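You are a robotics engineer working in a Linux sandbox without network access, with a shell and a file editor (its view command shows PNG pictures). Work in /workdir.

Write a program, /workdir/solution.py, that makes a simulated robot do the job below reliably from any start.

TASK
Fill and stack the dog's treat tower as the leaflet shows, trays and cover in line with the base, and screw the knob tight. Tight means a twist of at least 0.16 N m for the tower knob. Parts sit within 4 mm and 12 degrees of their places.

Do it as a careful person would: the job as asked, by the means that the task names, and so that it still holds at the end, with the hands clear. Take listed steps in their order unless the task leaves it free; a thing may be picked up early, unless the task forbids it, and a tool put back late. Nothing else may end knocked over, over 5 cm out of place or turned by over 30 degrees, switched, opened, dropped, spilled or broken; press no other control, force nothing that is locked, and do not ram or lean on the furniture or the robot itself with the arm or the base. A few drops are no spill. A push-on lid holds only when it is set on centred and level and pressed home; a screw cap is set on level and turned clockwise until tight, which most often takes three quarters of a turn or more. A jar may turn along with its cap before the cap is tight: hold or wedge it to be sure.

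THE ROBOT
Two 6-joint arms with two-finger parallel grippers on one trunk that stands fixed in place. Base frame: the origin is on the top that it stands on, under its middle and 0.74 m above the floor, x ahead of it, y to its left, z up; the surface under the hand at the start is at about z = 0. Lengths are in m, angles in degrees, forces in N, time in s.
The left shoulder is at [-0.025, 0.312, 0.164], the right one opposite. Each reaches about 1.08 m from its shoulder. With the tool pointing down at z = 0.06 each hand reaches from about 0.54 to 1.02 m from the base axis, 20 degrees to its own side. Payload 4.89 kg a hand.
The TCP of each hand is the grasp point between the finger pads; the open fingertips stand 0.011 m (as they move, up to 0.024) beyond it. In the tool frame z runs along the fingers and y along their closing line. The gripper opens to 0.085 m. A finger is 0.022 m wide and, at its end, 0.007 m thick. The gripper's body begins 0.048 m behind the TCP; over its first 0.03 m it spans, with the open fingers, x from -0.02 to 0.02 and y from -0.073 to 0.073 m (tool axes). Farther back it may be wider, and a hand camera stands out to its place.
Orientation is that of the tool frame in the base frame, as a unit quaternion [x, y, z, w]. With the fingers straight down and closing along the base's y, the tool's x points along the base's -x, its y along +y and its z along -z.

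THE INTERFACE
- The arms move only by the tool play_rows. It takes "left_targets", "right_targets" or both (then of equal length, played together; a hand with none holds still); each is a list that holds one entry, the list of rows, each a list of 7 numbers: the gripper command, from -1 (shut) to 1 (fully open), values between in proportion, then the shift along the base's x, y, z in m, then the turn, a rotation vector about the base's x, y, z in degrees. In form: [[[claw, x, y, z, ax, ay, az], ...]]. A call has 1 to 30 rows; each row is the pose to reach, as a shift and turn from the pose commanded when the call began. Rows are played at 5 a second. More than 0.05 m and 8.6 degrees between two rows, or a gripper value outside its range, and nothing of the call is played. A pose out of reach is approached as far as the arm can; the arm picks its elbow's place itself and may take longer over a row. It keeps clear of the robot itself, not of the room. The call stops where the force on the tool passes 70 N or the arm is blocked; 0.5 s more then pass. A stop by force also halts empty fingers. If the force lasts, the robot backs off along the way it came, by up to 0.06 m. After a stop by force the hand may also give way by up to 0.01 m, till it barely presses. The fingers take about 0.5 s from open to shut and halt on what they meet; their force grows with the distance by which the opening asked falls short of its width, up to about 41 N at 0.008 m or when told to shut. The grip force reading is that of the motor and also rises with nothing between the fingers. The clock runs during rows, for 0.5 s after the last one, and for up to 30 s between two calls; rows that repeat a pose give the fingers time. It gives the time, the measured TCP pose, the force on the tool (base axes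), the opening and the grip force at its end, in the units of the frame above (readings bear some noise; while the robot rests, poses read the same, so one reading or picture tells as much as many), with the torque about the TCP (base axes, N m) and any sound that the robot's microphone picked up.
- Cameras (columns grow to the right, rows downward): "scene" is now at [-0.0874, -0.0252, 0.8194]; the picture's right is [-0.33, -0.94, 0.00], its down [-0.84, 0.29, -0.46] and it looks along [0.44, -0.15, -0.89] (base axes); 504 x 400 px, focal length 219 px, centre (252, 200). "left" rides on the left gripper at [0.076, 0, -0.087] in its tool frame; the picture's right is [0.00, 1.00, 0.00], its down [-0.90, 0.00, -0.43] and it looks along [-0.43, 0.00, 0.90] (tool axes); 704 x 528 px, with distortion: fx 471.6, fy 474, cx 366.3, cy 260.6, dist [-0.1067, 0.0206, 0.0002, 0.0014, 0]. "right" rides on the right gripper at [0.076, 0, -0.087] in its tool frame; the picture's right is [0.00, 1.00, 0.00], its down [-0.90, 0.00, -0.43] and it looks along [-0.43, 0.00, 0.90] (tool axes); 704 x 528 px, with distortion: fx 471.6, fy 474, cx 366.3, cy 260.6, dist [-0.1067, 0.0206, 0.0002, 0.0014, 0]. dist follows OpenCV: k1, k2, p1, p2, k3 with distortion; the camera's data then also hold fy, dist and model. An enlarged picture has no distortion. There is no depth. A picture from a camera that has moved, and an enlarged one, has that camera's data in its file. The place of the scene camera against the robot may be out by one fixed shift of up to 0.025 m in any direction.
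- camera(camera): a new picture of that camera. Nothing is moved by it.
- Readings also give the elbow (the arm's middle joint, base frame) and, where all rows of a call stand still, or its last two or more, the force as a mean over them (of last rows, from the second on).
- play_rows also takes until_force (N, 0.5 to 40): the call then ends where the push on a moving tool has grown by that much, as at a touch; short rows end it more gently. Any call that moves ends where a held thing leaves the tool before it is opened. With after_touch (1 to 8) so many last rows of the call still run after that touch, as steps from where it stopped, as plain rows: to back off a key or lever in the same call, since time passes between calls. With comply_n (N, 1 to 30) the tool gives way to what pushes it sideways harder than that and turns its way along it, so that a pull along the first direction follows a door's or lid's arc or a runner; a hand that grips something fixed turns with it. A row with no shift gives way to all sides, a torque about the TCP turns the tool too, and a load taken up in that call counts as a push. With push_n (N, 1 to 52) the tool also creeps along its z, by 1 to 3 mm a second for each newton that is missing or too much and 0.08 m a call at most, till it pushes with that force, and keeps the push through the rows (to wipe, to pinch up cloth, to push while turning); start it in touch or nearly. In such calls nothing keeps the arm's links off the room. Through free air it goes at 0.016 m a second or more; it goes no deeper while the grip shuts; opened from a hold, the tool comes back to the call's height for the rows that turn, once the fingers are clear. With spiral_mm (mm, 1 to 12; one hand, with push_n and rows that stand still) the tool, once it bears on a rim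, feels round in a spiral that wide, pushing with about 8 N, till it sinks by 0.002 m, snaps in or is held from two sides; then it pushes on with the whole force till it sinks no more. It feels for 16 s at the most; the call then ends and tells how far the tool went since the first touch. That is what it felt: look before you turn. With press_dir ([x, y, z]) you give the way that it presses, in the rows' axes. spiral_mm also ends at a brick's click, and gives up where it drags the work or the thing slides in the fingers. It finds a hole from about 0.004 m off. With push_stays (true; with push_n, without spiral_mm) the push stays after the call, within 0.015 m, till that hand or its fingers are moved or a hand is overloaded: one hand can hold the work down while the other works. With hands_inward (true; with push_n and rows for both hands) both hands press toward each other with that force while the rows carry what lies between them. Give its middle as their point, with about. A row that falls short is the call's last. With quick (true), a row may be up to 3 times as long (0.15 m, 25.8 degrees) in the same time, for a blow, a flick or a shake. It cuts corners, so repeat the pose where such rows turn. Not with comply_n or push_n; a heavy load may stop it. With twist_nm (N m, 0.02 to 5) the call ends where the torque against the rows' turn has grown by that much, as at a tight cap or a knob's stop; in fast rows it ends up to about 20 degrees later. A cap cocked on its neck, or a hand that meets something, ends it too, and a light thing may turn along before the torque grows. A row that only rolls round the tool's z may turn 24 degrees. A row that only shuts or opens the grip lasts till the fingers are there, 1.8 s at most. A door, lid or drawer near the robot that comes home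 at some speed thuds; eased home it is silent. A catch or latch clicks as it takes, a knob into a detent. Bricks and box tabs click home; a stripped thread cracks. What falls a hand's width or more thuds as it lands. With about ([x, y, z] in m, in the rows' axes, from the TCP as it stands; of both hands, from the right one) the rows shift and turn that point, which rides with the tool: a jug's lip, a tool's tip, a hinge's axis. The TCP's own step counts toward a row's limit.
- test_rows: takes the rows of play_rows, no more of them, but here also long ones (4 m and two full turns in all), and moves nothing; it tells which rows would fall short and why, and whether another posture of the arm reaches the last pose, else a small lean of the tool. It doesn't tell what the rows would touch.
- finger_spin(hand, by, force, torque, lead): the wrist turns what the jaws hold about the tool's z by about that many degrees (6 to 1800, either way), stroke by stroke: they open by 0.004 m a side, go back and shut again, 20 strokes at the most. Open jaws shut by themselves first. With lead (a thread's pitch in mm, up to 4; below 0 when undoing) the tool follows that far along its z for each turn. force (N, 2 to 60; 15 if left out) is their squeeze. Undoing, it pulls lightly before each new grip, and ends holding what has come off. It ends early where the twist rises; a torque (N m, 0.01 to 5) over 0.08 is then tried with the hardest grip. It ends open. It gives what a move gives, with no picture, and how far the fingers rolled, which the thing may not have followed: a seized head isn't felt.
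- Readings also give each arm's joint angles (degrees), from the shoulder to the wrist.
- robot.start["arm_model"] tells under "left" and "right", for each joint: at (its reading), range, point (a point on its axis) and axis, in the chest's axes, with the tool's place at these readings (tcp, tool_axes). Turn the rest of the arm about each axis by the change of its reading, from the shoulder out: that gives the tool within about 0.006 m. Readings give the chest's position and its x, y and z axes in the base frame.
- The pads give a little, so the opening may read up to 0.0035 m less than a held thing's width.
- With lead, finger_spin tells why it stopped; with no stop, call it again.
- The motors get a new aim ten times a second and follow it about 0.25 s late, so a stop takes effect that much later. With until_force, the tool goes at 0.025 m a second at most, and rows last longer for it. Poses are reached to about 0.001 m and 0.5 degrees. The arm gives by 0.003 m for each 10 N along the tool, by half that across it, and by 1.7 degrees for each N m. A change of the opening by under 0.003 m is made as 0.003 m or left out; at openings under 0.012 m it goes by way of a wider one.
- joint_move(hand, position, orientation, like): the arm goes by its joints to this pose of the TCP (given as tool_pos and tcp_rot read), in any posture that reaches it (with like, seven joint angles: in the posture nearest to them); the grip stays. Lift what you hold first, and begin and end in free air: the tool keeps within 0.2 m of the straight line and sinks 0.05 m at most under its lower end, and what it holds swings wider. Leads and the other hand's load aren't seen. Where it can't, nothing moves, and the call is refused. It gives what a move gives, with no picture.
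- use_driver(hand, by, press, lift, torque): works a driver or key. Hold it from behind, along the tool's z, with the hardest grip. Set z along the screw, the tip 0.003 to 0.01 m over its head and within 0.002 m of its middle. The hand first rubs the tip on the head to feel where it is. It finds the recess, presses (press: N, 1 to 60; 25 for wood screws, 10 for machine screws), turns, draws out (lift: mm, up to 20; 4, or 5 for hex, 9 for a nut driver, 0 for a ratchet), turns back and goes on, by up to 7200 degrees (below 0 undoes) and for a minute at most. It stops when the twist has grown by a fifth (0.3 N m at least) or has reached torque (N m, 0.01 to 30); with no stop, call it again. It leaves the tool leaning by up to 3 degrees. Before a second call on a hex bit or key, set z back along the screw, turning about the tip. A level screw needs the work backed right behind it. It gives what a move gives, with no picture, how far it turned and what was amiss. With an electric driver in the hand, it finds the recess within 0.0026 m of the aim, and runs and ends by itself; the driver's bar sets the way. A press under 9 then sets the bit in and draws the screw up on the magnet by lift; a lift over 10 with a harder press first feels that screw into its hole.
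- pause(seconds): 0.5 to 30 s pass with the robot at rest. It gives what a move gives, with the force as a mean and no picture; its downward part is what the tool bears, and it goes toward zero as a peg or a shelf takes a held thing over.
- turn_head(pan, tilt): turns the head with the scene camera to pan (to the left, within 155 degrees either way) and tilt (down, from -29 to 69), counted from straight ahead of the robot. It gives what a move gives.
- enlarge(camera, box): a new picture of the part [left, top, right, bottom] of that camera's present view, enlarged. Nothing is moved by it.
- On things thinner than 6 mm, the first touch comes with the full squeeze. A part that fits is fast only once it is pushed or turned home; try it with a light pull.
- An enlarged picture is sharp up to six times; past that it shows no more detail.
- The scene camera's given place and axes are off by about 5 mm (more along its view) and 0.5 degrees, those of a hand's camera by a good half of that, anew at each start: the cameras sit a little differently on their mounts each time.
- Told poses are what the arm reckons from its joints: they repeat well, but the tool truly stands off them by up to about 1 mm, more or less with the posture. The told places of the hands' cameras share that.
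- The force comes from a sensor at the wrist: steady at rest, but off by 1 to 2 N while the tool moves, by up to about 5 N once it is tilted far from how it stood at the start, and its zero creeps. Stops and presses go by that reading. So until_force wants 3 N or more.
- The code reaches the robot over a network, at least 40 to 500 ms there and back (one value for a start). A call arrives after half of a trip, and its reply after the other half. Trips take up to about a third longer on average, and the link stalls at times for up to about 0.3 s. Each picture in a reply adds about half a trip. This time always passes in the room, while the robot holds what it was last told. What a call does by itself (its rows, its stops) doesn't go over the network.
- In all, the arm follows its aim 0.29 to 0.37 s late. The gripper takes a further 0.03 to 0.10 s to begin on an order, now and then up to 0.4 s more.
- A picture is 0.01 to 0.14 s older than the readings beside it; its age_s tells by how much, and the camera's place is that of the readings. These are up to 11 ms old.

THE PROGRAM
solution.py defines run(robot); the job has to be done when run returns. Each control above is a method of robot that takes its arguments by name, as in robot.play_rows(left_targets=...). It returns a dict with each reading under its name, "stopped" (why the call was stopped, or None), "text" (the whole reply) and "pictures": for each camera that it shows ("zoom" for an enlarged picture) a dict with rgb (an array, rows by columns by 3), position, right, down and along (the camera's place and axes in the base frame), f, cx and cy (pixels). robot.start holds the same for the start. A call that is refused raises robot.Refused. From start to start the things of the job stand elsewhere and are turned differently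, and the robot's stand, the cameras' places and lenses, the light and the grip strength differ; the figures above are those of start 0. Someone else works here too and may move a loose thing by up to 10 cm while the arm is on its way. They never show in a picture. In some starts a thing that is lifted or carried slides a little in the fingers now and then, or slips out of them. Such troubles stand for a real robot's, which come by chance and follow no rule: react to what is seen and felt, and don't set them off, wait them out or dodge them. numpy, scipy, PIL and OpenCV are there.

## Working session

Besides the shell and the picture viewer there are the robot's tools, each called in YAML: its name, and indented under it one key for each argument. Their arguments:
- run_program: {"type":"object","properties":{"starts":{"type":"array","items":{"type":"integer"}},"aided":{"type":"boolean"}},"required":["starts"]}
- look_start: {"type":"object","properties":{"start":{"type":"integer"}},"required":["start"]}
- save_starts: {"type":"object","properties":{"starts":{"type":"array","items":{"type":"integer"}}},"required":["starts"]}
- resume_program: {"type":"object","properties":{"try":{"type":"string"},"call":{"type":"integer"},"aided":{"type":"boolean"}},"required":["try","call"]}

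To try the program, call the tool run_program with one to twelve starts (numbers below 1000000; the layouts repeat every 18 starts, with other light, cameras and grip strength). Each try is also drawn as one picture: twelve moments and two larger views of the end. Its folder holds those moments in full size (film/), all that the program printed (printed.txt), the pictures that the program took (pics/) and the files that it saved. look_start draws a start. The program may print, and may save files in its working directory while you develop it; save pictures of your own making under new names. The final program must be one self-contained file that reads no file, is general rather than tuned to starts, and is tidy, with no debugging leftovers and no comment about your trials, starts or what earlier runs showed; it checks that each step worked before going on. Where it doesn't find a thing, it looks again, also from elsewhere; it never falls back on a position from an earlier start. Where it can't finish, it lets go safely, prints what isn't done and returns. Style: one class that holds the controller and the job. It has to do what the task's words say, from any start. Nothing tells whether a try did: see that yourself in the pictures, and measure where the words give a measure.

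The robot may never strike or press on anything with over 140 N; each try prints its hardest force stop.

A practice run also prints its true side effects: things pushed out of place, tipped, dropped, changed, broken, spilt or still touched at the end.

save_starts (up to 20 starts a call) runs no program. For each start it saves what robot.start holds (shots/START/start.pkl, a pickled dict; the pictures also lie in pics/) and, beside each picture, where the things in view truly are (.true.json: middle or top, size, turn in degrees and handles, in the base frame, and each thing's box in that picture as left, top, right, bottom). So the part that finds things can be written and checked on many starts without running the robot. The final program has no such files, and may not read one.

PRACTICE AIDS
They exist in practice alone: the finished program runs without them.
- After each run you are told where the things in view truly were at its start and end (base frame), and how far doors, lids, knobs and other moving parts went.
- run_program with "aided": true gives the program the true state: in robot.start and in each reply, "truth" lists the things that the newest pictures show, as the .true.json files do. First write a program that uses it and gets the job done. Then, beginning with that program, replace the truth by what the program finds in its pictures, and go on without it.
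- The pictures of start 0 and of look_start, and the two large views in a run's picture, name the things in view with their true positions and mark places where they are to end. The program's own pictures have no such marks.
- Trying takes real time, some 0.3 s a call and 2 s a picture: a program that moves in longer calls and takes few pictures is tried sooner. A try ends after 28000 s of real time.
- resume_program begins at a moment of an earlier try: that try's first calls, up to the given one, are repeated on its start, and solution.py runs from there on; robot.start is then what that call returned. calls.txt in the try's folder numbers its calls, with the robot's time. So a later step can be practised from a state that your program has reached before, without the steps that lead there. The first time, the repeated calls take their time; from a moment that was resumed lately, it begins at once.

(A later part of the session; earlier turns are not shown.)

```bash
cd /workdir && ls && wc -l src/*.py && cat src/0_head.py src/1_arm.py src/2_move.py
```

```text
__pycache__
build.sh
by.py
c1.py
c2.py
c3.py
cal1.py
cal2.py
cal3.py
col1.py
col2.py
colours.pkl
d1.py
d2.py
dd.py
devlib.py
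e.py
ed.py
exp1.py
exp2.py
exp3.py
exp4.py
f1.py
f2.py
geo.py
h1.py
h2.py
h3.py
harness.py
k1.py
k2.py
k3.py
k4.py
k5.py
lg.sh
list_truth.py
m1.py
mont.py
p1.py
p2.py
p3.py
p4.py
p5.py
pics
pm.py
ps.py
q.py
q1.py
r1.py
r2.py
resume.txt
runs
rv.py
s1.py
s2.py
s3.py
sh1.py
shots
sl.py
solution.py
src
src_021
src_023
src_028
src_029
src_030
st85.pkl
start0
t1.py
t2.py
t3.py
t4.py
tl.py
tower.py
truth.py
vt.py
  157 src/0_head.py
  202 src/1_arm.py
  102 src/2_move.py
  235 src/3_see.py
  236 src/4_find.py
  314 src/5_handle.py
  167 src/6_job.py
 1413 total
"""Fills and stacks the dog's treat tower as its leaflet shows, and screws the knob tight.

Poses are 4 x 4 matrices in the robot's base frame. A part's frame lies in the middle of its
underside, with x along its length.
"""
from itertools import product
from types import SimpleNamespace

import cv2
import numpy as np
from scipy.optimize import least_squares
from scipy.sparse.csgraph import dijkstra
from scipy.spatial.transform import Rotation

# The leaflet's steps: each tray with the colour of its two treats, then cover, washer and knob.
LAYERS = (("blue", "beige"), ("yellow", "red"), ("purple", "green"), ("teal", "brown"))

# Length, width and height of the parts.
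SIZE = {
    "base": (0.240, 0.120, 0.024),
    "tray": (0.204, 0.058, 0.023),
    "upturned tray": (0.204, 0.058, 0.023),
    "cover": (0.204, 0.058, 0.012),
    "treat": (0.046, 0.024, 0.016),
    "upright treat": (0.046, 0.016, 0.024),
    "washer": (0.038, 0.038, 0.010),
    "knob": (0.042, 0.042, 0.028),
    "leaflet": (0.420, 0.185, 0.265),
}
SYMMETRY = {kind: {"washer": 1, "knob": 45}.get(kind, 180) for kind in SIZE if kind != "leaflet"}
COLOURS = {
    ("base", "grey"): (85, 84, 81), ("cover", "orange"): (207, 111, 42),
    ("tray", "blue"): (60, 100, 162), ("tray", "yellow"): (212, 184, 52),
    ("tray", "purple"): (107, 69, 135), ("tray", "teal"): (50, 155, 138),
    ("treat", "beige"): (182, 143, 78), ("treat", "red"): (134, 50, 31),
    ("treat", "green"): (98, 112, 41), ("treat", "brown"): (78, 46, 24),
    ("washer", "white"): (215, 209, 199), ("knob", "red"): (175, 46, 33),
}
# The ways to grip a part: the fingertips' height over its underside, its width there, the hand's shift along the pads,
# its turn and its leans. A treat is taken by a pair of lobes, since its waist would wedge on the pads.
LEANS = range(-32, 49, 8)
GRIPS = {
    "tray": [(0.006, 0.045, shift, 0, LEANS) for shift in (0, -0.054, 0.054)],
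    "cover": [(0.002, 0.045, shift, 0, LEANS) for shift in (0, -0.054, 0.054)],
    "treat": [(0.007, 0.024, shift, 0, LEANS) for shift in (-0.014, 0.014)],
    "washer": [(0.002, 0.038, 0, 0, LEANS)],
    "knob": [(0.007, 0.042, 0, 0, [0])],
}
# Further ways that do for moving a part aside, such as a tray from pocket to pocket and a treat from end to end.
SPARE_GRIPS = {
    "tray": [(0.011, 0.062, 0, 90, range(-32, 33, 8))],
    "upturned tray": [(0.004, 0.045, shift, 0, LEANS) for shift in (0, 0.054)],
    "treat": [(0.007, 0.046, 0, turn, LEANS) for turn in (50, 70, 90, 110, 130)]
             + [(0.007, 0.046, shift, 90, LEANS) for shift in (-0.006, 0.006)],
    "upright treat": [(0.010, 0.016, 0, 0, LEANS)],
    "knob": [(0.007, 0.042, 0, 0, LEANS)],
}
# For a part that lies the wrong way up: the shift and turn from which it topples on to a place, and the grip for that.
TOPPLE = {
    "upturned tray": ((0.08, 0, 0.102, 0, -2.0, 0), (0.004, 0.045, 0.054, 0, (40, 48))),
    "upright treat": ((0, 0, 0.008, 1.05, 0, 0), (0.006, 0.046, 0, 90, LEANS)),
}
POST_TOP, POST_SHOULDER = 0.153, 0.138
POCKET_X, POCKET_DEPTH = 0.058, 0.019
DROP_SHIFT = 0.0016  # A treat that is let go tips, and lands this much nearer to the end that was held.
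THREAD_PITCH_MM, KNOB_TWIST = 2.0, 26
TIGHT, KNOB_STOP = 0.25, 0.38  # Torques in N m: the least that counts as tight, and where twisting ends.

# The robot: the side on which each arm's links are set off, the links' lengths and the hand.
SIDE = {"left": -1, "right": 1}
SHOULDER_Z, UPPER_ARM, FOREARM = 0.164, 0.425, 0.392
WRIST_ASIDE, WRIST_LINK, HAND_LENGTH = 0.134, 0.100, 0.242
FULL_OPENING = 0.085
FINGERTIP = ((0.0, 0.0125, 0.029, 0.042, 0.055, 0.068, 0.085), (0.0237, 0.0242, 0.0236, 0.0223, 0.0199, 0.0167, 0.011))
DOWN = np.diag([-1.0, 1.0, -1.0, 1.0])

# How far a part may be off a guess, along and about its own axes (m and radians).
LYING = (0.01, 0.01, 0.0001, 0.0005, 0.0005, 0.2)
ROUGH = (0.01, 0.01, 0.015, 0.005, 0.005, 0.2)
IN_HAND = (0.0018, 0.001, 0.004, 0.005, 0.1, 0.04)
FALLEN = (0.01, 0.01, 0.01, 0.2, 0.2, 0.2)
ON_POST = (0.002, 0.002, 0.004, 0.005, 0.005, 0.2)
SWELL = 0.0004  # By how much an outline may look wider or narrower than it is.
GOOD_FIT, FAIR_FIT = 0.58, 0.42  # The share of an outline that has to match: anywhere, and where a part is expected.
TRIES = 8


class TreatTower:
    """The robot's controller and the job."""

    class Trouble(Exception):
        """A step did not work."""

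    def __init__(self, robot):
        self.robot = robot
        self.state = robot.start
        self.random = np.random.default_rng(0)
        self.foot = {hand: np.array([*robot.start["arm_model"][hand]["point"][0][:2], 0.0]) for hand in SIDE}
        self.opening = dict.fromkeys(SIDE, FULL_OPENING)
        self.mount = {hand: np.eye(4) for hand in SIDE}
        self.wrist_error = {hand: np.zeros(2) for hand in SIDE}
        self.rest = {hand: self.tool(hand) for hand in SIDE}
        self.scene_shift = np.zeros(3)
        self.hand = "right"
        self.held = None
        self.site = self.pose()
        self.loose = []
        self.absent = []
        self.todo = self.steps()
        self.base = None
        self.leaflet = None
        self.height = SIZE["base"][2]
        self.table = np.array([[-np.inf, -np.inf], [np.inf, np.inf]])
        self.outlines = {kind: self.outline(kind) for kind in SYMMETRY}

    # ---------------------------------------------------------------- poses

    @staticmethod
    def pose(x=0.0, y=0.0, z=0.0, yaw=0.0, pitch=0.0):
        """A shift, followed by turns in degrees about z and then about the turned y."""
        pose = np.eye(4)
        pose[:3, :3] = Rotation.from_euler("ZY", [yaw, pitch], degrees=True).as_matrix()
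        pose[:3, 3] = x, y, z
        return pose

    @staticmethod
    def nudge(step):
        """The pose of a shift and a rotation vector, given as six numbers."""
        pose = np.eye(4)
        pose[:3, :3] = cv2.Rodrigues(np.array(step[3:6], float))[0]
        pose[:3, 3] = step[:3]
        return pose

    @staticmethod
    def apply(pose, points):
        return np.asarray(points) @ np.swapaxes(pose[..., :3, :3], -1, -2) + pose[..., None, :3, 3]

    @staticmethod
    def yaw(pose):
        return float(np.degrees(np.arctan2(pose[1, 0], pose[0, 0])))

    @staticmethod
    def wrap(angle, period=360.0):
        return (angle + period / 2) % period - period / 2

    @staticmethod
    def apart(a, b):
        """The level distance between two poses."""
        return float(np.linalg.norm(a[:2, 3] - b[:2, 3]))

    def raised(self, pose, by):
        return self.pose(z=by) @ pose

    def level(self, pose, z=0.0):
        """The pose that lies level at a height, straight under or over the given one."""
        return self.pose(*pose[:2, 3], z, self.yaw(pose))

    # ---------------------------------------------------------------- the arms and the room

    def joints(self, hand, tools):
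        """The arm's posture, elbow up, for each of the tool poses."""
        side, up = SIDE[hand], np.array([0.0, 0.0, 1.0])
        shoulder = self.foot[hand] + SHOULDER_Z * up
        wrist = tools[:, :3, 3] - HAND_LENGTH * tools[:, :3, 2] - shoulder
        radius = np.hypot(wrist[:, 0], wrist[:, 1])
        heading = np.arctan2(wrist[:, 1], wrist[:, 0]) - side * np.arcsin(np.minimum(WRIST_ASIDE / radius, 1))
        ahead = np.stack([np.cos(heading), np.sin(heading), 0 * heading], 1)
        aside = side * np.cross(up, ahead)
        link = side * np.cross(tools[:, :3, 2], aside)
        link /= np.linalg.norm(link, axis=1, keepdims=True)
        forearm_end = wrist - WRIST_LINK * link - WRIST_ASIDE * aside
        along, height = np.sum(forearm_end * ahead, 1), forearm_end[:, 2]
        bend = np.arccos(np.clip((along**2 + height**2 - UPPER_ARM**2 - FOREARM**2) / (2 * UPPER_ARM * FOREARM), -1, 1))
        lift = np.arctan2(along, height) - np.arctan2(FOREARM * np.sin(bend), UPPER_ARM + FOREARM * np.cos(bend))
        elbow = UPPER_ARM * (np.sin(lift)[:, None] * ahead + np.cos(lift)[:, None] * up)
        roll = np.degrees(np.arctan2(np.sum(link * tools[:, :3, 1], 1), -np.sum(link * tools[:, :3, 0], 1)))
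        valid = (radius > WRIST_ASIDE + 0.02) & (np.abs(roll) < 164) & (np.abs(np.degrees(bend) - 88) < 72)
        return SimpleNamespace(shoulder=shoulder + 0 * elbow, elbow=shoulder + elbow, wrist=shoulder + forearm_end,
                               aside=aside, link=link, heading=np.degrees(heading), roll=roll, valid=valid)

    def bent(self, hand, tools, angles):
        """Where tool poses go if the wrist's first two joints stand off by small angles."""
        arm = self.joints(hand, tools)
        wrist = arm.wrist + WRIST_ASIDE * arm.aside
        turn = Rotation.from_rotvec(angles[0] * arm.aside + angles[1] * arm.link)
        moves = np.tile(np.eye(4), (len(tools), 1, 1))
        moves[:, :3, :3], moves[:, :3, 3] = turn.as_matrix(), wrist - turn.apply(wrist)
        return moves @ tools

    def arm_spheres(self, hand, arm):
        """Spheres (x, y, z, radius) round the arm's links: those near the trunk, and the outer ones."""
        def chain(start, end, count, radius):
            centres = np.linspace(start, end, count, axis=1)
            return np.concatenate([centres, np.full((*centres.shape[:2], 1), radius)], 2)

        foot, aside = self.foot[hand] + 0 * arm.shoulder, arm.aside
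        inner = (chain(foot + [0, 0, 0.01], foot + [0, 0, 0.075], 3, 0.08),
                 chain(foot + [0, 0, 0.1], arm.shoulder + [0, 0, 0.02], 4, 0.064),
                 chain(arm.shoulder + 0.05 * aside, arm.shoulder + 0.16 * aside, 4, 0.068),
                 chain(arm.shoulder + 0.138 * aside, arm.elbow + 0.138 * aside, 10, 0.056))
        outer = (chain(arm.elbow + 0.16 * aside, arm.elbow + 0.01 * aside, 4, 0.068),
                 chain(arm.elbow + 0.007 * aside, arm.wrist + 0.007 * aside, 9, 0.048),
                 chain(arm.wrist - 0.02 * aside, arm.wrist + 0.07 * aside, 3, 0.047),
                 chain(arm.wrist + WRIST_ASIDE * aside - 0.025 * arm.link,
                       arm.wrist + WRIST_ASIDE * aside + WRIST_LINK * arm.link, 4, 0.047))
        return np.concatenate(inner, 1), np.concatenate(outer, 1)

    def hand_spheres(self, opening, load=None):
        """Spheres round the wrist, the hand's camera and plug, the fingers and the load, in the tool frame."""
        tip, half = np.interp(opening, *FINGERTIP), min(opening, FULL_OPENING) / 2
        spheres = [(0, 0, z, 0.042) for z in (-0.27, -0.21, -0.18, -0.15, -0.12)]
        spheres += [(0, 0, -0.075, 0.028), (0.082, 0, -0.095, 0.021), (0.052, 0, -0.112, 0.014),
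                    (-0.043, 0, -0.088, 0.019), (-0.043, 0, -0.103, 0.019)]
        for side in (-1, 1):
            spheres += [(0, side * 0.049, -0.07, 0.022), (0, side * (half + 0.014), tip - 0.054, 0.019),
                        (0, side * (half + 0.005), tip - 0.028, 0.013)]
            spheres += [(x, side * (half + 0.004), tip - 0.007, 0.007) for x in (-0.006, 0.006)]
        if load is not None:
            length, width, height = SIZE[load.kind]
            radius = height / 2
            xs = np.linspace(radius - length / 2, length / 2 - radius, int(length / 0.025) + 1)
            centres = [(x, side * (width / 2 - radius), radius) for x in xs for side in (-1, 1)]
            spheres += [(*centre, radius) for centre in self.apply(load.pose, centres)]
        return np.array(spheres, float)

    def box(self, frame, length, width, bottom, top):
        """A box that stands on a frame's origin, as its middle's pose and its half size."""
        return frame @ self.pose(z=(bottom + top) / 2), np.array([length, width, top - bottom]) / 2

    @staticmethod
    def outside(points, box):
        """How far each point is from a box."""
        middle, half = box
        return np.linalg.norm(np.maximum(np.abs((points - middle[:3, 3]) @ middle[:3, :3]) - half, 0), axis=1)

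    def part_box(self, kind, pose):
        return self.box(pose, *SIZE[kind][:2], 0, SIZE[kind][2])

    def tower_boxes(self, base=None):
        """The base, the stack, and the post's two parts."""
        base = self.base if base is None else base
        if base is None:
            return []
        return [self.part_box("base", base), self.box(base, *SIZE["tray"][:2], 0, self.height),
                self.box(base, 0.020, 0.020, 0, POST_SHOULDER), self.box(base, 0.012, 0.012, 0, POST_TOP)]

    def fixed_boxes(self):
        """The head with its mast, and the leaflet with its prop."""
        boxes = [self.box(self.pose(), 0.092, 0.092, 0, 0.06), self.box(self.pose(x=-0.012), 0.17, 0.058, 0.06, 0.11),
                 self.box(self.pose(x=0.015, pitch=-13), 0.058, 0.058, 0, 0.8), self.box(self.pose(x=-0.15), 0.2, 0.18, 0.69, 0.96)]
        if self.leaflet is not None:
            width, depth, height = SIZE["leaflet"]
            card = self.leaflet @ self.pose(yaw=90, pitch=np.degrees(np.arctan2(depth, height))) @ self.pose(x=0.08)
            boxes += [self.box(card, 0.18, width + 0.03, 0, np.hypot(depth, height) + 0.02)]
        return boxes

    def clearance(self, hand, tools, opening, load=None, boxes=(), floor=-np.inf):
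        """The least room that the arm, its hand and the load have over these tool poses; negative if out of reach.

        Besides the robot, the walls and the leaflet, it counts the given boxes and a level floor."""
        arm = self.joints(hand, tools)
        if not arm.valid.all():
            return -1.0

        def gap(a, b):
            squares = (np.sum(a[..., :3] ** 2, -1)[..., None] + np.sum(b[..., :3] ** 2, -1)[..., None, :]
                       - 2 * a[..., :3] @ np.swapaxes(b[..., :3], -1, -2))
            return (np.sqrt(np.abs(squares)) - a[..., 3, None] - b[..., None, :, 3]).min()

        def whole(name, posture, poses, spheres):
            radii = np.broadcast_to(spheres[:, 3:], (len(poses), len(spheres), 1))
            return (*self.arm_spheres(name, posture), np.concatenate([self.apply(poses, spheres[:, :3]), radii], 2))

        inner, outer, tool = whole(hand, arm, tools, self.hand_spheres(opening, load))
        other = self.other(hand)
        rest = self.rest[other][None]
        neighbour = np.concatenate(whole(other, self.joints(other, rest), rest, self.hand_spheres(FULL_OPENING)), 1)
        moving = np.concatenate([inner[:, 7:], outer, tool], 1).reshape(-1, 4)
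        gaps = [gap(moving, neighbour[0]) - 0.024, gap(np.concatenate([outer[:, -4:], tool], 1), inner) - 0.014,
                gap(tool[:, 3:], outer[:, 4:13]), (moving[:, 2] - moving[:, 3]).min() - floor,
                (tool[:, :11, 2] - tool[:, :11, 3]).min(), (tool[:, 15, 2] - tool[:, 15, 3]).min(),
                self.table[1, 0] - (moving[:, 0] + moving[:, 3]).max(),
                (moving[:, 1] - moving[:, 3]).min() - self.table[0, 1] + 0.17]
        gaps += [(self.outside(moving[:, :3], box) - moving[:, 3]).min() for box in (*self.fixed_boxes(), *boxes)]
        self.gaps = np.array(gaps)
        return float(min(gaps))

    def to_polar(self, hand, tool):
        """A tool pose as bearing and distance from the arm's foot, height, yaw against the bearing, and lean."""
        x, y, z = tool[:3, 3] - self.foot[hand]
        bearing = np.degrees(np.arctan2(y, x)) + 90 * -SIDE[hand]
        bearing = self.wrap(bearing) + 90 * SIDE[hand]
        axis = np.cross(DOWN[:3, 2], tool[:3, 2])
        lean = axis / np.sinc(np.arccos(np.clip(-tool[2, 2], -1, 1)) / np.pi)
        yaw = self.yaw(self.nudge([0, 0, 0, *-lean]) @ tool @ DOWN)
        arm = self.joints(hand, tool[None])
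        expected = self.wrap(arm.heading[0] - bearing) - arm.roll[0]
        turn = expected + self.wrap(yaw - bearing - expected)
        return np.array([bearing, np.hypot(x, y), z, turn, *np.degrees(self.pose(yaw=-yaw)[:2, :3] @ lean)])

    def from_polar(self, hand, polar):
        bearing, radius, z, turn = polar[:, :4].T
        lean = Rotation.from_rotvec(np.c_[polar[:, 4:], 0 * z], degrees=True)
        tools = np.tile(np.eye(4), (len(polar), 1, 1))
        tools[:, :3, :3] = (Rotation.from_rotvec(np.outer(bearing + turn, [0, 0, 1]), degrees=True) * lean).as_matrix()
        tools[:, :3, 3] = self.foot[hand] + np.c_[radius * np.cos(np.radians(bearing)), radius * np.sin(np.radians(bearing)), z]
        return tools @ DOWN

    @staticmethod
    def polar_length(a, b):
        """The length of a move in metres, where turning counts as the way that takes as long."""
        bearing, radius, z, turn, *lean = np.moveaxis(b - a, -1, 0)
        arc = np.radians(bearing) * np.maximum(a[..., 1], b[..., 1])
        return np.linalg.norm([arc, radius, z, 0.005 * (bearing + turn), *np.multiply(0.005, lean)], axis=0)

    def route(self, hand, start, goal, opening, load=None):
        """The corners, in polar form, of a clear way between two tool poses; None if there is none."""
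        def room(tools):
            return self.clearance(hand, tools, opening, load, self.tower_boxes(), floor=0.022)

        def clear(i, j):
            if (i, j) not in checked:
                checked[i, j] = room(self.from_polar(hand, np.linspace(stops[i], stops[j], int(costs[i, j] / 0.015) + 1)))
            return checked[i, j] >= min(wanted, rooms[i] - 0.001, rooms[j] - 0.001)

        first, last = self.to_polar(hand, start), self.to_polar(hand, goal)
        stops, rooms, checked = [first, last], [room(start[None]), room(goal[None])], {}
        if min(rooms) < -0.5:
            return None
        low, top = sorted((first[2], last[2]))
        for spread, wanted in ((0, 0.014), (1, 0.014), (1, 0.014), (0.5, 0.008), (1, 0.008), (2, 0.008)):
            vias = np.array([np.r_[end[0], end[1] + out, z, end[3:]] for end in (first, last)
                             for out in (0, -0.08, 0.08) for z in (end[2] + 0.01, end[2] + 0.05, top, top + 0.1)])
            if spread:
                vias = first + self.random.uniform(-0.3, 1.3, (60, 6)).clip(0, 1) * (last - first)
                vias += self.random.normal(size=(60, 6)) * spread * [12, 0.07, 0, 25, 0, 0]
                vias[:, 2] = self.random.uniform(low, top + 0.1 * spread, 60)
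            for via, tool in zip(vias, self.from_polar(hand, vias)):
                if room(tool[None]) > 0.015:
                    stops, rooms = stops + [via], rooms + [0.015]
            costs = self.polar_length(np.array(stops)[:, None], np.array(stops)) + 0.04
            while (before := dijkstra(costs, indices=1, return_predecessors=True)[1])[0] >= 0:
                way = [0]
                while way[-1] != 1:
                    way.append(before[way[-1]])
                blocked = next((leg for leg in zip(way, way[1:]) if not clear(*leg)), None)
                if blocked is None:
                    return [stops[index] for index in way]
                costs[blocked] = costs[blocked[::-1]] = 0
        return None

    def park_pose(self, hand):
        """High over the arm's foot, where the arm is out of the other's way and hides little of the table."""
        return self.from_polar(hand, np.array([[SIDE[hand] * 124.0, 0.22, 0.70, SIDE[hand] * -40.0, 0, 0]]))[0]

    @staticmethod
    def other(hand):
        return "left" if hand == "right" else "right"

    # ---------------------------------------------------------------- moving

    def told(self, hand):
        """The tool's pose as the arm reckons it."""
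        pose = np.eye(4)
        pose[:3, :3] = Rotation.from_quat(self.state[f"{hand}_tcp_rot"]).as_matrix()
        pose[:3, 3] = self.state[f"{hand}_tool_pos"]
        return pose

    def tool(self, hand):
        return self.bent(hand, self.told(hand)[None], self.wrist_error[hand])[0]

    def width(self, hand):
        return self.state[f"{hand}_width"]

    def span(self, hand):
        """The widest that a hand's fingers will be on its next move."""
        return max(self.opening[hand], self.width(hand))

    def play(self, hand, tools, **options):
        """Plays the tool poses as rows. Returns why the robot stopped, or None."""
        claw = min(2 * self.opening[hand] / FULL_OPENING - 1, 1)
        origin = self.told(hand)
        for first in range(0, len(tools), 30):
            chunk = self.bent(hand, np.array(tools[first:first + 30]), -self.wrist_error[hand])
            turns = Rotation.from_matrix(chunk[:, :3, :3] @ origin[:3, :3].T).as_rotvec(degrees=True)
            jumps = np.flatnonzero(np.linalg.norm(turns, axis=1) > 170)
            if len(jumps):
                cut = first + jumps[0]
                return self.play(hand, tools[first:cut], **options) or self.play(hand, tools[cut:], **options)
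            rows = np.c_[np.full(len(chunk), claw), chunk[:, :3, 3] - origin[:3, 3], turns]
            self.state = self.robot.play_rows(**{f"{hand}_targets": [rows.tolist()]}, **options)
            if self.held is not None:
                self.site = self.tool(hand)
            if self.state["stopped"]:
                return self.state["stopped"]
            origin = chunk[-1]
            if np.linalg.norm(self.told(hand)[:3, 3] - origin[:3, 3]) > 0.005:
                return "out of reach"
        return None

    @staticmethod
    def eased(length, step):
        """Shares of a way, one for each row, that begin and end gently and keep the rows under a step."""
        count = int(np.ceil(length / step)) + 2
        speeds = np.minimum(np.minimum(np.arange(count) + 0.5, np.arange(count)[::-1] + 0.5) / 2, 1)
        return np.cumsum(speeds) / speeds.sum()

    def line(self, start, goal, shares):
        turn = Rotation.from_matrix(goal[:3, :3] @ start[:3, :3].T).as_rotvec()
        tools = np.tile(start, (len(shares), 1, 1))
        tools[:, :3, :3] = Rotation.from_rotvec(np.outer(shares, turn)).as_matrix() @ start[:3, :3]
        tools[:, :3, 3] += np.outer(shares, goal[:3, 3] - start[:3, 3])
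        return tools

    def slide(self, hand, goal, step=0.02, **options):
        """A straight move. Returns why the robot stopped, or None."""
        start = self.tool(hand)
        turn = np.degrees(Rotation.from_matrix(goal[:3, :3] @ start[:3, :3].T).magnitude())
        length = max(np.linalg.norm(goal[:3, 3] - start[:3, 3]), turn * step / 6)
        return self.play(hand, self.line(start, goal, self.eased(length, step)), **options)

    def travel(self, hand, goal):
        """Brings the tool to a pose by a clear way."""
        way = self.route(hand, self.tool(hand), goal, self.span(hand), self.held)
        if way is None:
            raise self.Trouble(f"the {hand} hand has no clear way")
        step = 0.035 if self.held is None else 0.025
        polar = [a + np.outer(self.eased(self.polar_length(a, b), step), b - a) for a, b in zip(way, way[1:])]
        stopped = self.play(hand, self.from_polar(hand, np.concatenate(polar)))
        if stopped:
            raise self.Trouble(f"the {hand} hand didn't get there ({stopped})")

    def grip(self, hand, opening):
        """Moves the fingers alone and returns the width that they reach."""
        self.opening[hand] = opening
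        self.play(hand, [self.tool(hand)] * 3)
        return self.width(hand)

    def park(self, hand):
        if np.linalg.norm(self.tool(hand)[:3, 3] - self.park_pose(hand)[:3, 3]) > 0.01:
            self.travel(hand, self.park_pose(hand))
        self.rest[hand] = self.park_pose(hand)

    def park_both(self):
        for hand in (self.hand, self.other(self.hand)):
            self.park(hand)

    def use(self, hand):
        """Gets the other arm out of a hand's way."""
        self.park(self.other(hand))
        self.hand = hand

    def lower(self, hand, goal, force, gently=0.005):
        """Goes straight to a pose, the last stretch slowly, and ends at a touch. Returns the way that is left."""
        start = self.tool(hand)
        length = np.linalg.norm(goal[:3, 3] - start[:3, 3])
        left = np.r_[np.arange(0, gently, 0.001), np.arange(gently, length, 0.0035)]
        stopped = self.play(hand, self.line(start, goal, 1 - left[left < length][::-1] / length), until_force=force)
        self.note("lower", (stopped or "")[:18], (self.tool(hand)[:3, 3] - goal[:3, 3]) * 1e3, self.state[f"{hand}_contact_force"])
        return self.tool(hand)[2, 3] - goal[2, 3]
```

```bash
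cd /workdir && cat src/5_handle.py
```

```text
    # ---------------------------------------------------------------- handling parts

    def grasp(self, grip, lean=0.0):
        """The tool's pose in a part's frame: turned about the part's middle, shifted along the pads, and leaning."""
        height, width, shift, turn, _ = grip
        corner = 0.011 * np.sin(np.radians(lean))
        tips = self.pose(yaw=turn) @ self.pose(x=shift - corner, z=max(height, 0.002 + abs(corner)), pitch=lean)
        return tips @ self.pose(z=np.interp(width, *FINGERTIP)) @ DOWN

    def lowest(self, tool, opening):
        """The height of the fingertips' lowest corner."""
        corners = product((-0.011, 0.011), (-opening / 2 - 0.007, opening / 2 + 0.007), [np.interp(opening, *FINGERTIP)])
        return self.apply(tool, list(corners))[:, 2].min()

    def rises(self, tool, heights):
        return np.array([self.raised(tool, height) for height in heights])

    def descent(self, place, load):
        """Tool poses on a load's way down to its place, from over the post."""
        drop = POCKET_DEPTH - GRIPS["treat"][0][0] if load.kind == "treat" else 0
        return self.rises(place @ np.linalg.inv(load.pose), np.linspace(POST_TOP + 0.015 - place[2, 3], drop, 5))

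    def room_at_post(self, hand, place, load):
        return self.clearance(hand, self.descent(place, load), load.width + 0.01, boxes=self.tower_boxes()[2:])

    def plans(self, part, target, grips, failed):
        """The ways to take a part to a place: by which hand, how gripped, and which way round."""
        kind, least = part.kind, 0.004 if self.apart(target, self.base) < 0.1 else -0.004
        turns = [self.pose(yaw=yaw) for yaw in range(0, 360, max(SYMMETRY[kind], 15))]
        around = [box for box in self.loose_boxes(part) if self.apart(box[0], part.pose) < 0.3]
        around += self.tower_boxes()[2 * (self.apart(part.pose, self.base) < 0.01):]
        plans = []
        for hand, (grip, lean) in product(SIDE, [(grip, lean) for grip in grips for lean in grip[-1]]):
            depth, width, offset = grip[:3]
            grasp = self.grasp(grip, lean)
            load = SimpleNamespace(kind=kind, pose=np.linalg.inv(grasp), width=width)
            takes, puts = [], []
            for place in (target @ turn for turn in turns):
                room = self.room_at_post(hand, place, load)
                if room > 0.004:
                    puts.append((100 * min(room, 0.016), place, self.to_polar(hand, self.descent(place, load)[0])))
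            for turn, gap in product(turns if puts else (), (0.024, 0.014, 0.008)):
                tools = self.rises(part.pose @ turn @ grasp, (0, 0.015, 0.03))
                room = min(self.clearance(hand, tools, width + gap, boxes=around), self.clearance(hand, tools, width, load) + 0.01, 0.02)
                room -= 0.004 * sum(plan.hand == hand and np.allclose(plan.source @ plan.grasp, tools[0], atol=0.2) for plan in failed)
                if room > least and self.lowest(tools[0], width) > 0.001:
                    takes.append((100 * room + 50 * gap, part.pose @ turn, self.to_polar(hand, tools[-1]), gap))
            for (ease, source, here, gap), (room, place, there) in product(takes, puts):
                merit = (ease + room - 0.01 * (np.hypot(*here[4:]) + np.hypot(*there[4:])) - 4 * abs(offset) - 2 * offset
                         - 0.3 * self.polar_length(here, there) - 0.2 * (hand != self.hand) - 0.5 * here[1])
                plans.append(SimpleNamespace(merit=merit, part=part, hand=hand, grasp=grasp, load=load, opening=width + gap,
                                             source=source, target=place, depth=depth, info=(hand, offset, lean, ease / 100 - gap / 2, room / 100, grip[3])))
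        return plans

    def loose_boxes(self, but=None):
        return [self.part_box(part.kind, part.pose) for part in self.loose if part is not but]

    def free_place(self, part):
        """A place on the table near a part, where it lies clear of everything and both hands reach it."""
        boxes = self.fixed_boxes() + self.tower_boxes() + self.loose_boxes(part)

        def merit(place):
            points = self.apply(place, self.outlines[part.kind].points[::4])
            room = min(self.outside(points, box).min() for box in boxes)
            reaches = np.linalg.norm(points[:, None] - list(self.foot.values()), axis=2)
            room = min(room, reaches.min() - 0.22, 0.85 - reaches.max(), self.apart(place, self.base) - 0.15, 0.05)
            return room - 0.05 * self.apart(place, part.pose)

        xs, ys = (np.arange(low + 0.2, high - 0.2, 0.03) for low, high in self.table.T)
        return max((self.pose(x, y, 0, yaw) for x, y, yaw in product(xs, ys, (0, 90))), key=merit)

    def headroom(self, hand, tool, heights, opening, load):
        """The first of these heights over a tool pose at which there is room, or else the last; as a pose."""
        poses = self.rises(tool, heights)
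        return next((pose for pose in poses if self.clearance(hand, pose[None], opening, load, self.tower_boxes()) > 0.012), poses[-1])

    def lifted(self, hand, tool, load):
        """How far a tool goes straight up with its load: a little from the table, and from the tower over the post."""
        part = tool @ load.pose
        if self.outside(part[None, :3, 3], self.box(self.base, *SIZE["base"][:2], 0, POST_TOP))[0] == 0:
            return self.raised(tool, max(POST_TOP + 0.015 - part[2, 3], 0))
        return self.headroom(hand, tool, (0.045, 0.03), load.width, load)

    def choose(self, parts, target, grips, failed):
        """The best plan for which there is a clear way from one of these like parts to a place; or None."""
        plans = [plan for part in parts for plan in self.plans(part, target, grips, failed)]
        for plan in sorted(plans, key=lambda plan: -plan.merit)[:12]:
            lifted = self.lifted(plan.hand, plan.source @ plan.grasp, plan.load)
            if self.route(plan.hand, lifted, self.descent(plan.target, plan.load)[0], plan.opening, plan.load):
                self.note("plan", plan.part.colour, plan.part.kind, plan.info, target[:3, 3] * 1e3)
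                failed.append(plan)
                return plan
        return None

    def approach(self, tool, heights):
        self.travel(self.hand, self.headroom(self.hand, tool, heights, self.span(self.hand), self.held))

    def take(self, plan):
        """Looks at a part from ever nearer, grips it and lifts it."""
        hand, part, kind = plan.hand, plan.part, plan.part.kind
        self.use(hand)
        self.opening[hand], self.site = plan.opening, part.pose
        self.approach(plan.source @ plan.grasp, (0.11, 0.08, 0.05, 0.03))
        pose = plan.source
        for height in (SIZE[kind][2] - plan.depth + 0.012, 0, None):
            view = self.look(hand)
            seen = self.spot(view, kind, part.colour, pose, 0.03, self.tower_boxes()[2:])
            if seen is None or (kind == "tray" and pose is plan.source and not self.pockets_show(view, seen)):
                self.absent.append(part)
                raise self.Trouble(f"no {part.colour} {kind} lies where one was seen")
            if self.distance(kind, seen, pose) > (0.015 if height else 0.003):
                raise self.Trouble(f"the {part.colour} {kind} is not where it was seen")
            self.note("seen", (np.linalg.inv(pose) @ seen)[:3, 3] * 1e3, self.yaw(np.linalg.inv(pose) @ seen), part=(kind, seen))
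            pose = seen
            if height:
                self.slide(hand, self.raised(pose @ plan.grasp, height))
            elif height == 0 and self.lower(hand, pose @ plan.grasp, 6, 0.002) > 0.002:
                raise self.Trouble(f"the fingers met something at the {part.colour} {kind}")
        closed = self.grip(hand, 0.0)
        self.note("grip", closed * 1e3, self.state[f"{hand}_gripper_force"])
        if not -0.005 < closed - plan.load.width < 0.004:
            raise self.Trouble(f"the fingers missed the {part.colour} {kind}")
        self.held = SimpleNamespace(kind=kind, colour=part.colour, pose=plan.load.pose, source=pose, width=closed)
        self.loose = [other for other in self.loose if other is not part]
        if self.slide(hand, self.lifted(hand, self.tool(hand), self.held), 0.012):
            raise self.Trouble(f"the {part.colour} {kind} didn't come up")

    def holding(self):
        return self.held is not None and self.width(self.hand) > self.held.width - 0.004

    def check_hold(self, view):
        """Measures how the held part sits in the fingers."""
        held, tool = self.held, self.tool(self.hand)
        pose, pads = tool @ held.pose, tool @ self.pose(z=0.015)
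        best, score = None, 0.33 if held.kind == "knob" else 0.45  # The knob's near rim hardly shows against its wall.
        for pitches, xs in (((0, -5, 5), (0,)), ((0, -7, 7, -15, 15, -25, 25), (0, -0.005, 0.005, -0.01, 0.01))):
            for yaw, pitch, x, z in product((0, -7, 7) if held.kind == "treat" else (0,), pitches, xs, (0, -0.005, 0.005)):
                guess = pads @ self.pose(yaw=yaw, pitch=pitch) @ np.linalg.inv(pads) @ pose @ self.pose(x=x, z=z)
                fit = self.fit([view], held.kind, guess, 0.003, IN_HAND)
                merit = fit.score - 0.1 * any((yaw, pitch, x, z)) - 10 * abs(x) - 4 * abs(z) - 0.002 * abs(pitch) if fit else 0
                if merit > score:
                    best, score = fit, merit
            if score > 0.62:
                break
        if not self.holding() or best is None:
            raise self.Trouble(f"the {held.colour} {held.kind} has slipped")
        before, now = (self.project(view, self.apply(where, best.points)) for where in (pose, best.pose))
        moved = np.linalg.norm(now - before, axis=1).mean()
        change = np.linalg.inv(pose) @ best.pose
        self.note("hold", round(score, 2), len(pitches), round(moved, 1), change[:3, 3] * 1e3, Rotation.from_matrix(change[:3, :3]).as_rotvec(degrees=True), part=(held.kind, best.pose))
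        if moved > 6:
            held.pose = np.linalg.inv(tool) @ best.pose

    def load_boxes(self):
        return [self.part_box(self.held.kind, self.tool(self.hand) @ self.held.pose)] if self.held else []

    def sight_base(self, view, over):
        """Goes to where, near a pose over the tower, the camera sees most of the base, and measures the base."""
        hand, outline = self.hand, self.outlines["base"]

        def merit(tool):
            if self.clearance(hand, tool[None], self.width(hand), self.held, self.tower_boxes()) < 0.012:
                return -1
            relative = self.tool(hand) @ np.linalg.inv(tool)
            blockers = [(relative @ middle, half) for middle, half in self.tower_boxes()[1:]] + self.load_boxes()
            seen = self.in_sight(view, self.apply(relative @ self.base, outline.points), blockers)
            return seen[outline.facing < 0].mean() + seen[outline.facing == 0].mean() - self.apart(tool, over)

        shifts = product(np.arange(-0.15, 0.16, 0.05), repeat=2)
        self.measure_base(self.look_from(max((self.pose(x, y, 0.01) @ over for x, y in shifts), key=merit)))

    def measure_base(self, view):
        base = self.spot(view, "base", "grey", self.base, 0.03, self.load_boxes())
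        if base is None or self.apart(base, self.base) > 0.02:
            raise self.Trouble("the tower is not where it was seen")
        self.note("base", (np.linalg.inv(self.base) @ base)[:3, 3] * 1e3, self.yaw(np.linalg.inv(self.base) @ base), part=("base", base))
        self.base = self.level(base)

    def carry(self, plan):
        """Brings the held part over its place. Returns the place, as newly measured."""
        hand, held, place = self.hand, self.held, np.linalg.inv(self.base) @ plan.target
        view = self.look(hand)
        self.check_hold(view)
        self.sight_base(view, self.descent(self.base @ place, held)[0])
        place = self.base @ place
        self.travel(hand, self.descent(place, held)[0])
        return place

    def line_up(self, place, height):
        """Holds the part at a height over its place, however it sits in the fingers by now. Returns the picture."""
        hand, held = self.hand, self.held
        for _ in range(3):
            before = held.pose
            if self.room_at_post(hand, place, held) < 0.002 or self.slide(hand, self.raised(place, height) @ np.linalg.inv(held.pose)):
                raise self.Trouble(f"the {held.colour} {held.kind} has turned in the fingers")
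            view = self.look(hand)
            self.check_hold(view)
            if held.pose is before:
                break
        return view

    def let_go(self, by=0.014):
        """Opens the fingers and lifts them straight up; at the tower, over the post's height."""
        hand = self.hand
        self.grip(hand, self.width(hand) + by)
        self.held = None
        tool = self.tool(hand)
        clear = POST_TOP + 0.07 if self.base is not None and self.apart(tool, self.base) < 0.16 else 0.09
        if tool[2, 3] < clear:
            self.slide(hand, self.raised(tool, clear - tool[2, 3]))

    def set_down(self, place):
        """Brings the held part to a place outside the tower, or back on to it, until it touches."""
        hand, held = self.hand, self.held
        tool = place @ np.linalg.inv(held.pose)
        if not np.allclose(self.tool(hand)[:2], tool[:2], atol=0.03):
            self.slide(hand, self.lifted(hand, self.tool(hand), held), 0.01)
            self.travel(hand, self.lifted(hand, tool, held))
        self.lower(hand, self.raised(tool, -0.002), 5)

    def thread(self, place):
        """Lowers the held part over the post and on to the stack.

        Where the part lands on the post's sloping shoulder, the hand gives way toward the middle and tries further on."""
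        hand, held = self.hand, self.held
        self.line_up(place, POST_TOP + 0.008 - place[2, 3])
        drop = POST_SHOULDER - 0.008 - place[2, 3]
        aim = self.raised(place, drop) @ np.linalg.inv(held.pose)
        for angle in 2.4 * np.arange(10):
            left = self.lower(hand, aim, 6, 0.01)
            if left < 0.002 or left > 0.013:
                break
            given = self.tool(hand)[:2, 3] - aim[:2, 3]
            aim = self.pose(*1.5 * given + 0.0006 * np.array([np.cos(angle), np.sin(angle)])) @ aim
            self.slide(hand, self.raised(aim, left + 0.003))
        seat = self.raised(self.tool(hand), aim[2, 3] - drop - 0.006 - self.tool(hand)[2, 3])
        if left >= 0.002 or not 0.0008 < self.lower(hand, seat, 8, 0.01) < 0.0105:
            raise self.Trouble(f"the {held.colour} {held.kind} didn't seat on the stack")

    def drop_in(self, place, tray):
        """Lowers the held treat into its pocket, as far as the fingers go."""
        hand, held = self.hand, self.held
        pocket = np.linalg.inv(self.base @ tray.place) @ place
        seen = self.placed(self.line_up(place, POCKET_DEPTH + 0.012), tray)
        if seen is None or not self.in_line(tray, seen):
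            raise self.Trouble(f"the {tray.colour} tray is not as it was put")
        grasp = np.linalg.inv(held.pose)
        tool = seen @ pocket @ self.pose(x=np.copysign(DROP_SHIFT, -self.apply(grasp, [(0, 0, 0.024)])[0, 0])) @ grasp
        tool = self.raised(tool, max(self.height + 0.001 - self.lowest(tool, held.width), 0))
        self.slide(hand, self.raised(tool, self.tool(hand)[2, 3] - tool[2, 3]))
        if self.lower(hand, tool, 4, 0.003) > 0.003:
            raise self.Trouble(f"the {held.colour} treat didn't go into its pocket")

    def spin(self, by):
        """Runs the knob down its thread, lightly. Returns whether it has met resistance."""
        self.state = self.robot.finger_spin(hand=self.hand, by=by, force=20, torque=0.08, lead=THREAD_PITCH_MM)
        self.note("spin", self.state["stopped"], self.state["fingers rolled"], self.tool(self.hand)[:3, 3] * 1e3)
        return bool(self.state["stopped"])

    def twist(self):
        """Turns the knob on in small steps with the hardest grip. Returns the greatest torque that it took.

        The turn is kept so short that the tower stays in line even if it should turn along."""
        hand, torques = self.hand, []
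        slack = self.state[f"{hand}_ft_torque"][2]
        self.grip(hand, 0.0)
        start = self.tool(hand)
        for angle in range(2, KNOB_TWIST + 1, 2):
            self.play(hand, [start @ self.pose(yaw=angle)] * 2)
            torques.append(self.state[f"{hand}_ft_torque"][2] - slack)
            if torques[-1] > KNOB_STOP:
                break
        self.note("twist", np.array(torques) * 100)
        return max(torques)

    def start_thread(self, place):
        """Sets the held knob on the post's tip and gives it its first turn."""
        self.line_up(place, POST_TOP + 0.008 - place[2, 3])
        if self.lower(self.hand, self.raised(place, 0.007) @ np.linalg.inv(self.held.pose), 4, 0.012) > 0.007:
            raise self.Trouble("the knob didn't take the thread")
        self.held = None
        self.spin(540)

    def reach_knob(self, seen):
        """Puts the open fingers round the knob on the post, where the wrist has room to twist."""
        hand = self.hand
        self.opening[hand] = SIZE["knob"][1] + 0.02

        def ease(tool):
            ends = np.array([tool, tool @ self.pose(yaw=KNOB_TWIST)])
            return min(self.clearance(hand, ends, self.opening[hand]), 0.02) - 1e-5 * abs(self.joints(hand, ends).roll[0])

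        tool = max((seen @ self.pose(yaw=yaw) @ self.grasp(GRIPS["knob"][0]) for yaw in range(0, 360, 45)), key=ease)
        self.approach(tool, (0.045,))
        if self.lower(hand, tool, 6, 0.002) > 0.002:
            raise self.Trouble("the fingers met something at the knob")

    def tighten(self, step, seen):
        """Screws the knob down on to the washer, and then tight."""
        met, torque = False, 0.0
        for _ in range(8):
            self.reach_knob(seen)
            if met and seen[2, 3] < step.place[2, 3] + 0.006:
                met, torque = False, self.twist()
            else:
                met = self.spin(900)
            self.let_go()
            seen = self.placed(self.look(self.hand), step)
            if seen is None:
                raise self.Trouble("the knob is not on the post")
            if torque > TIGHT:
                return
        raise self.Trouble("the knob is not screwed down tight")
```

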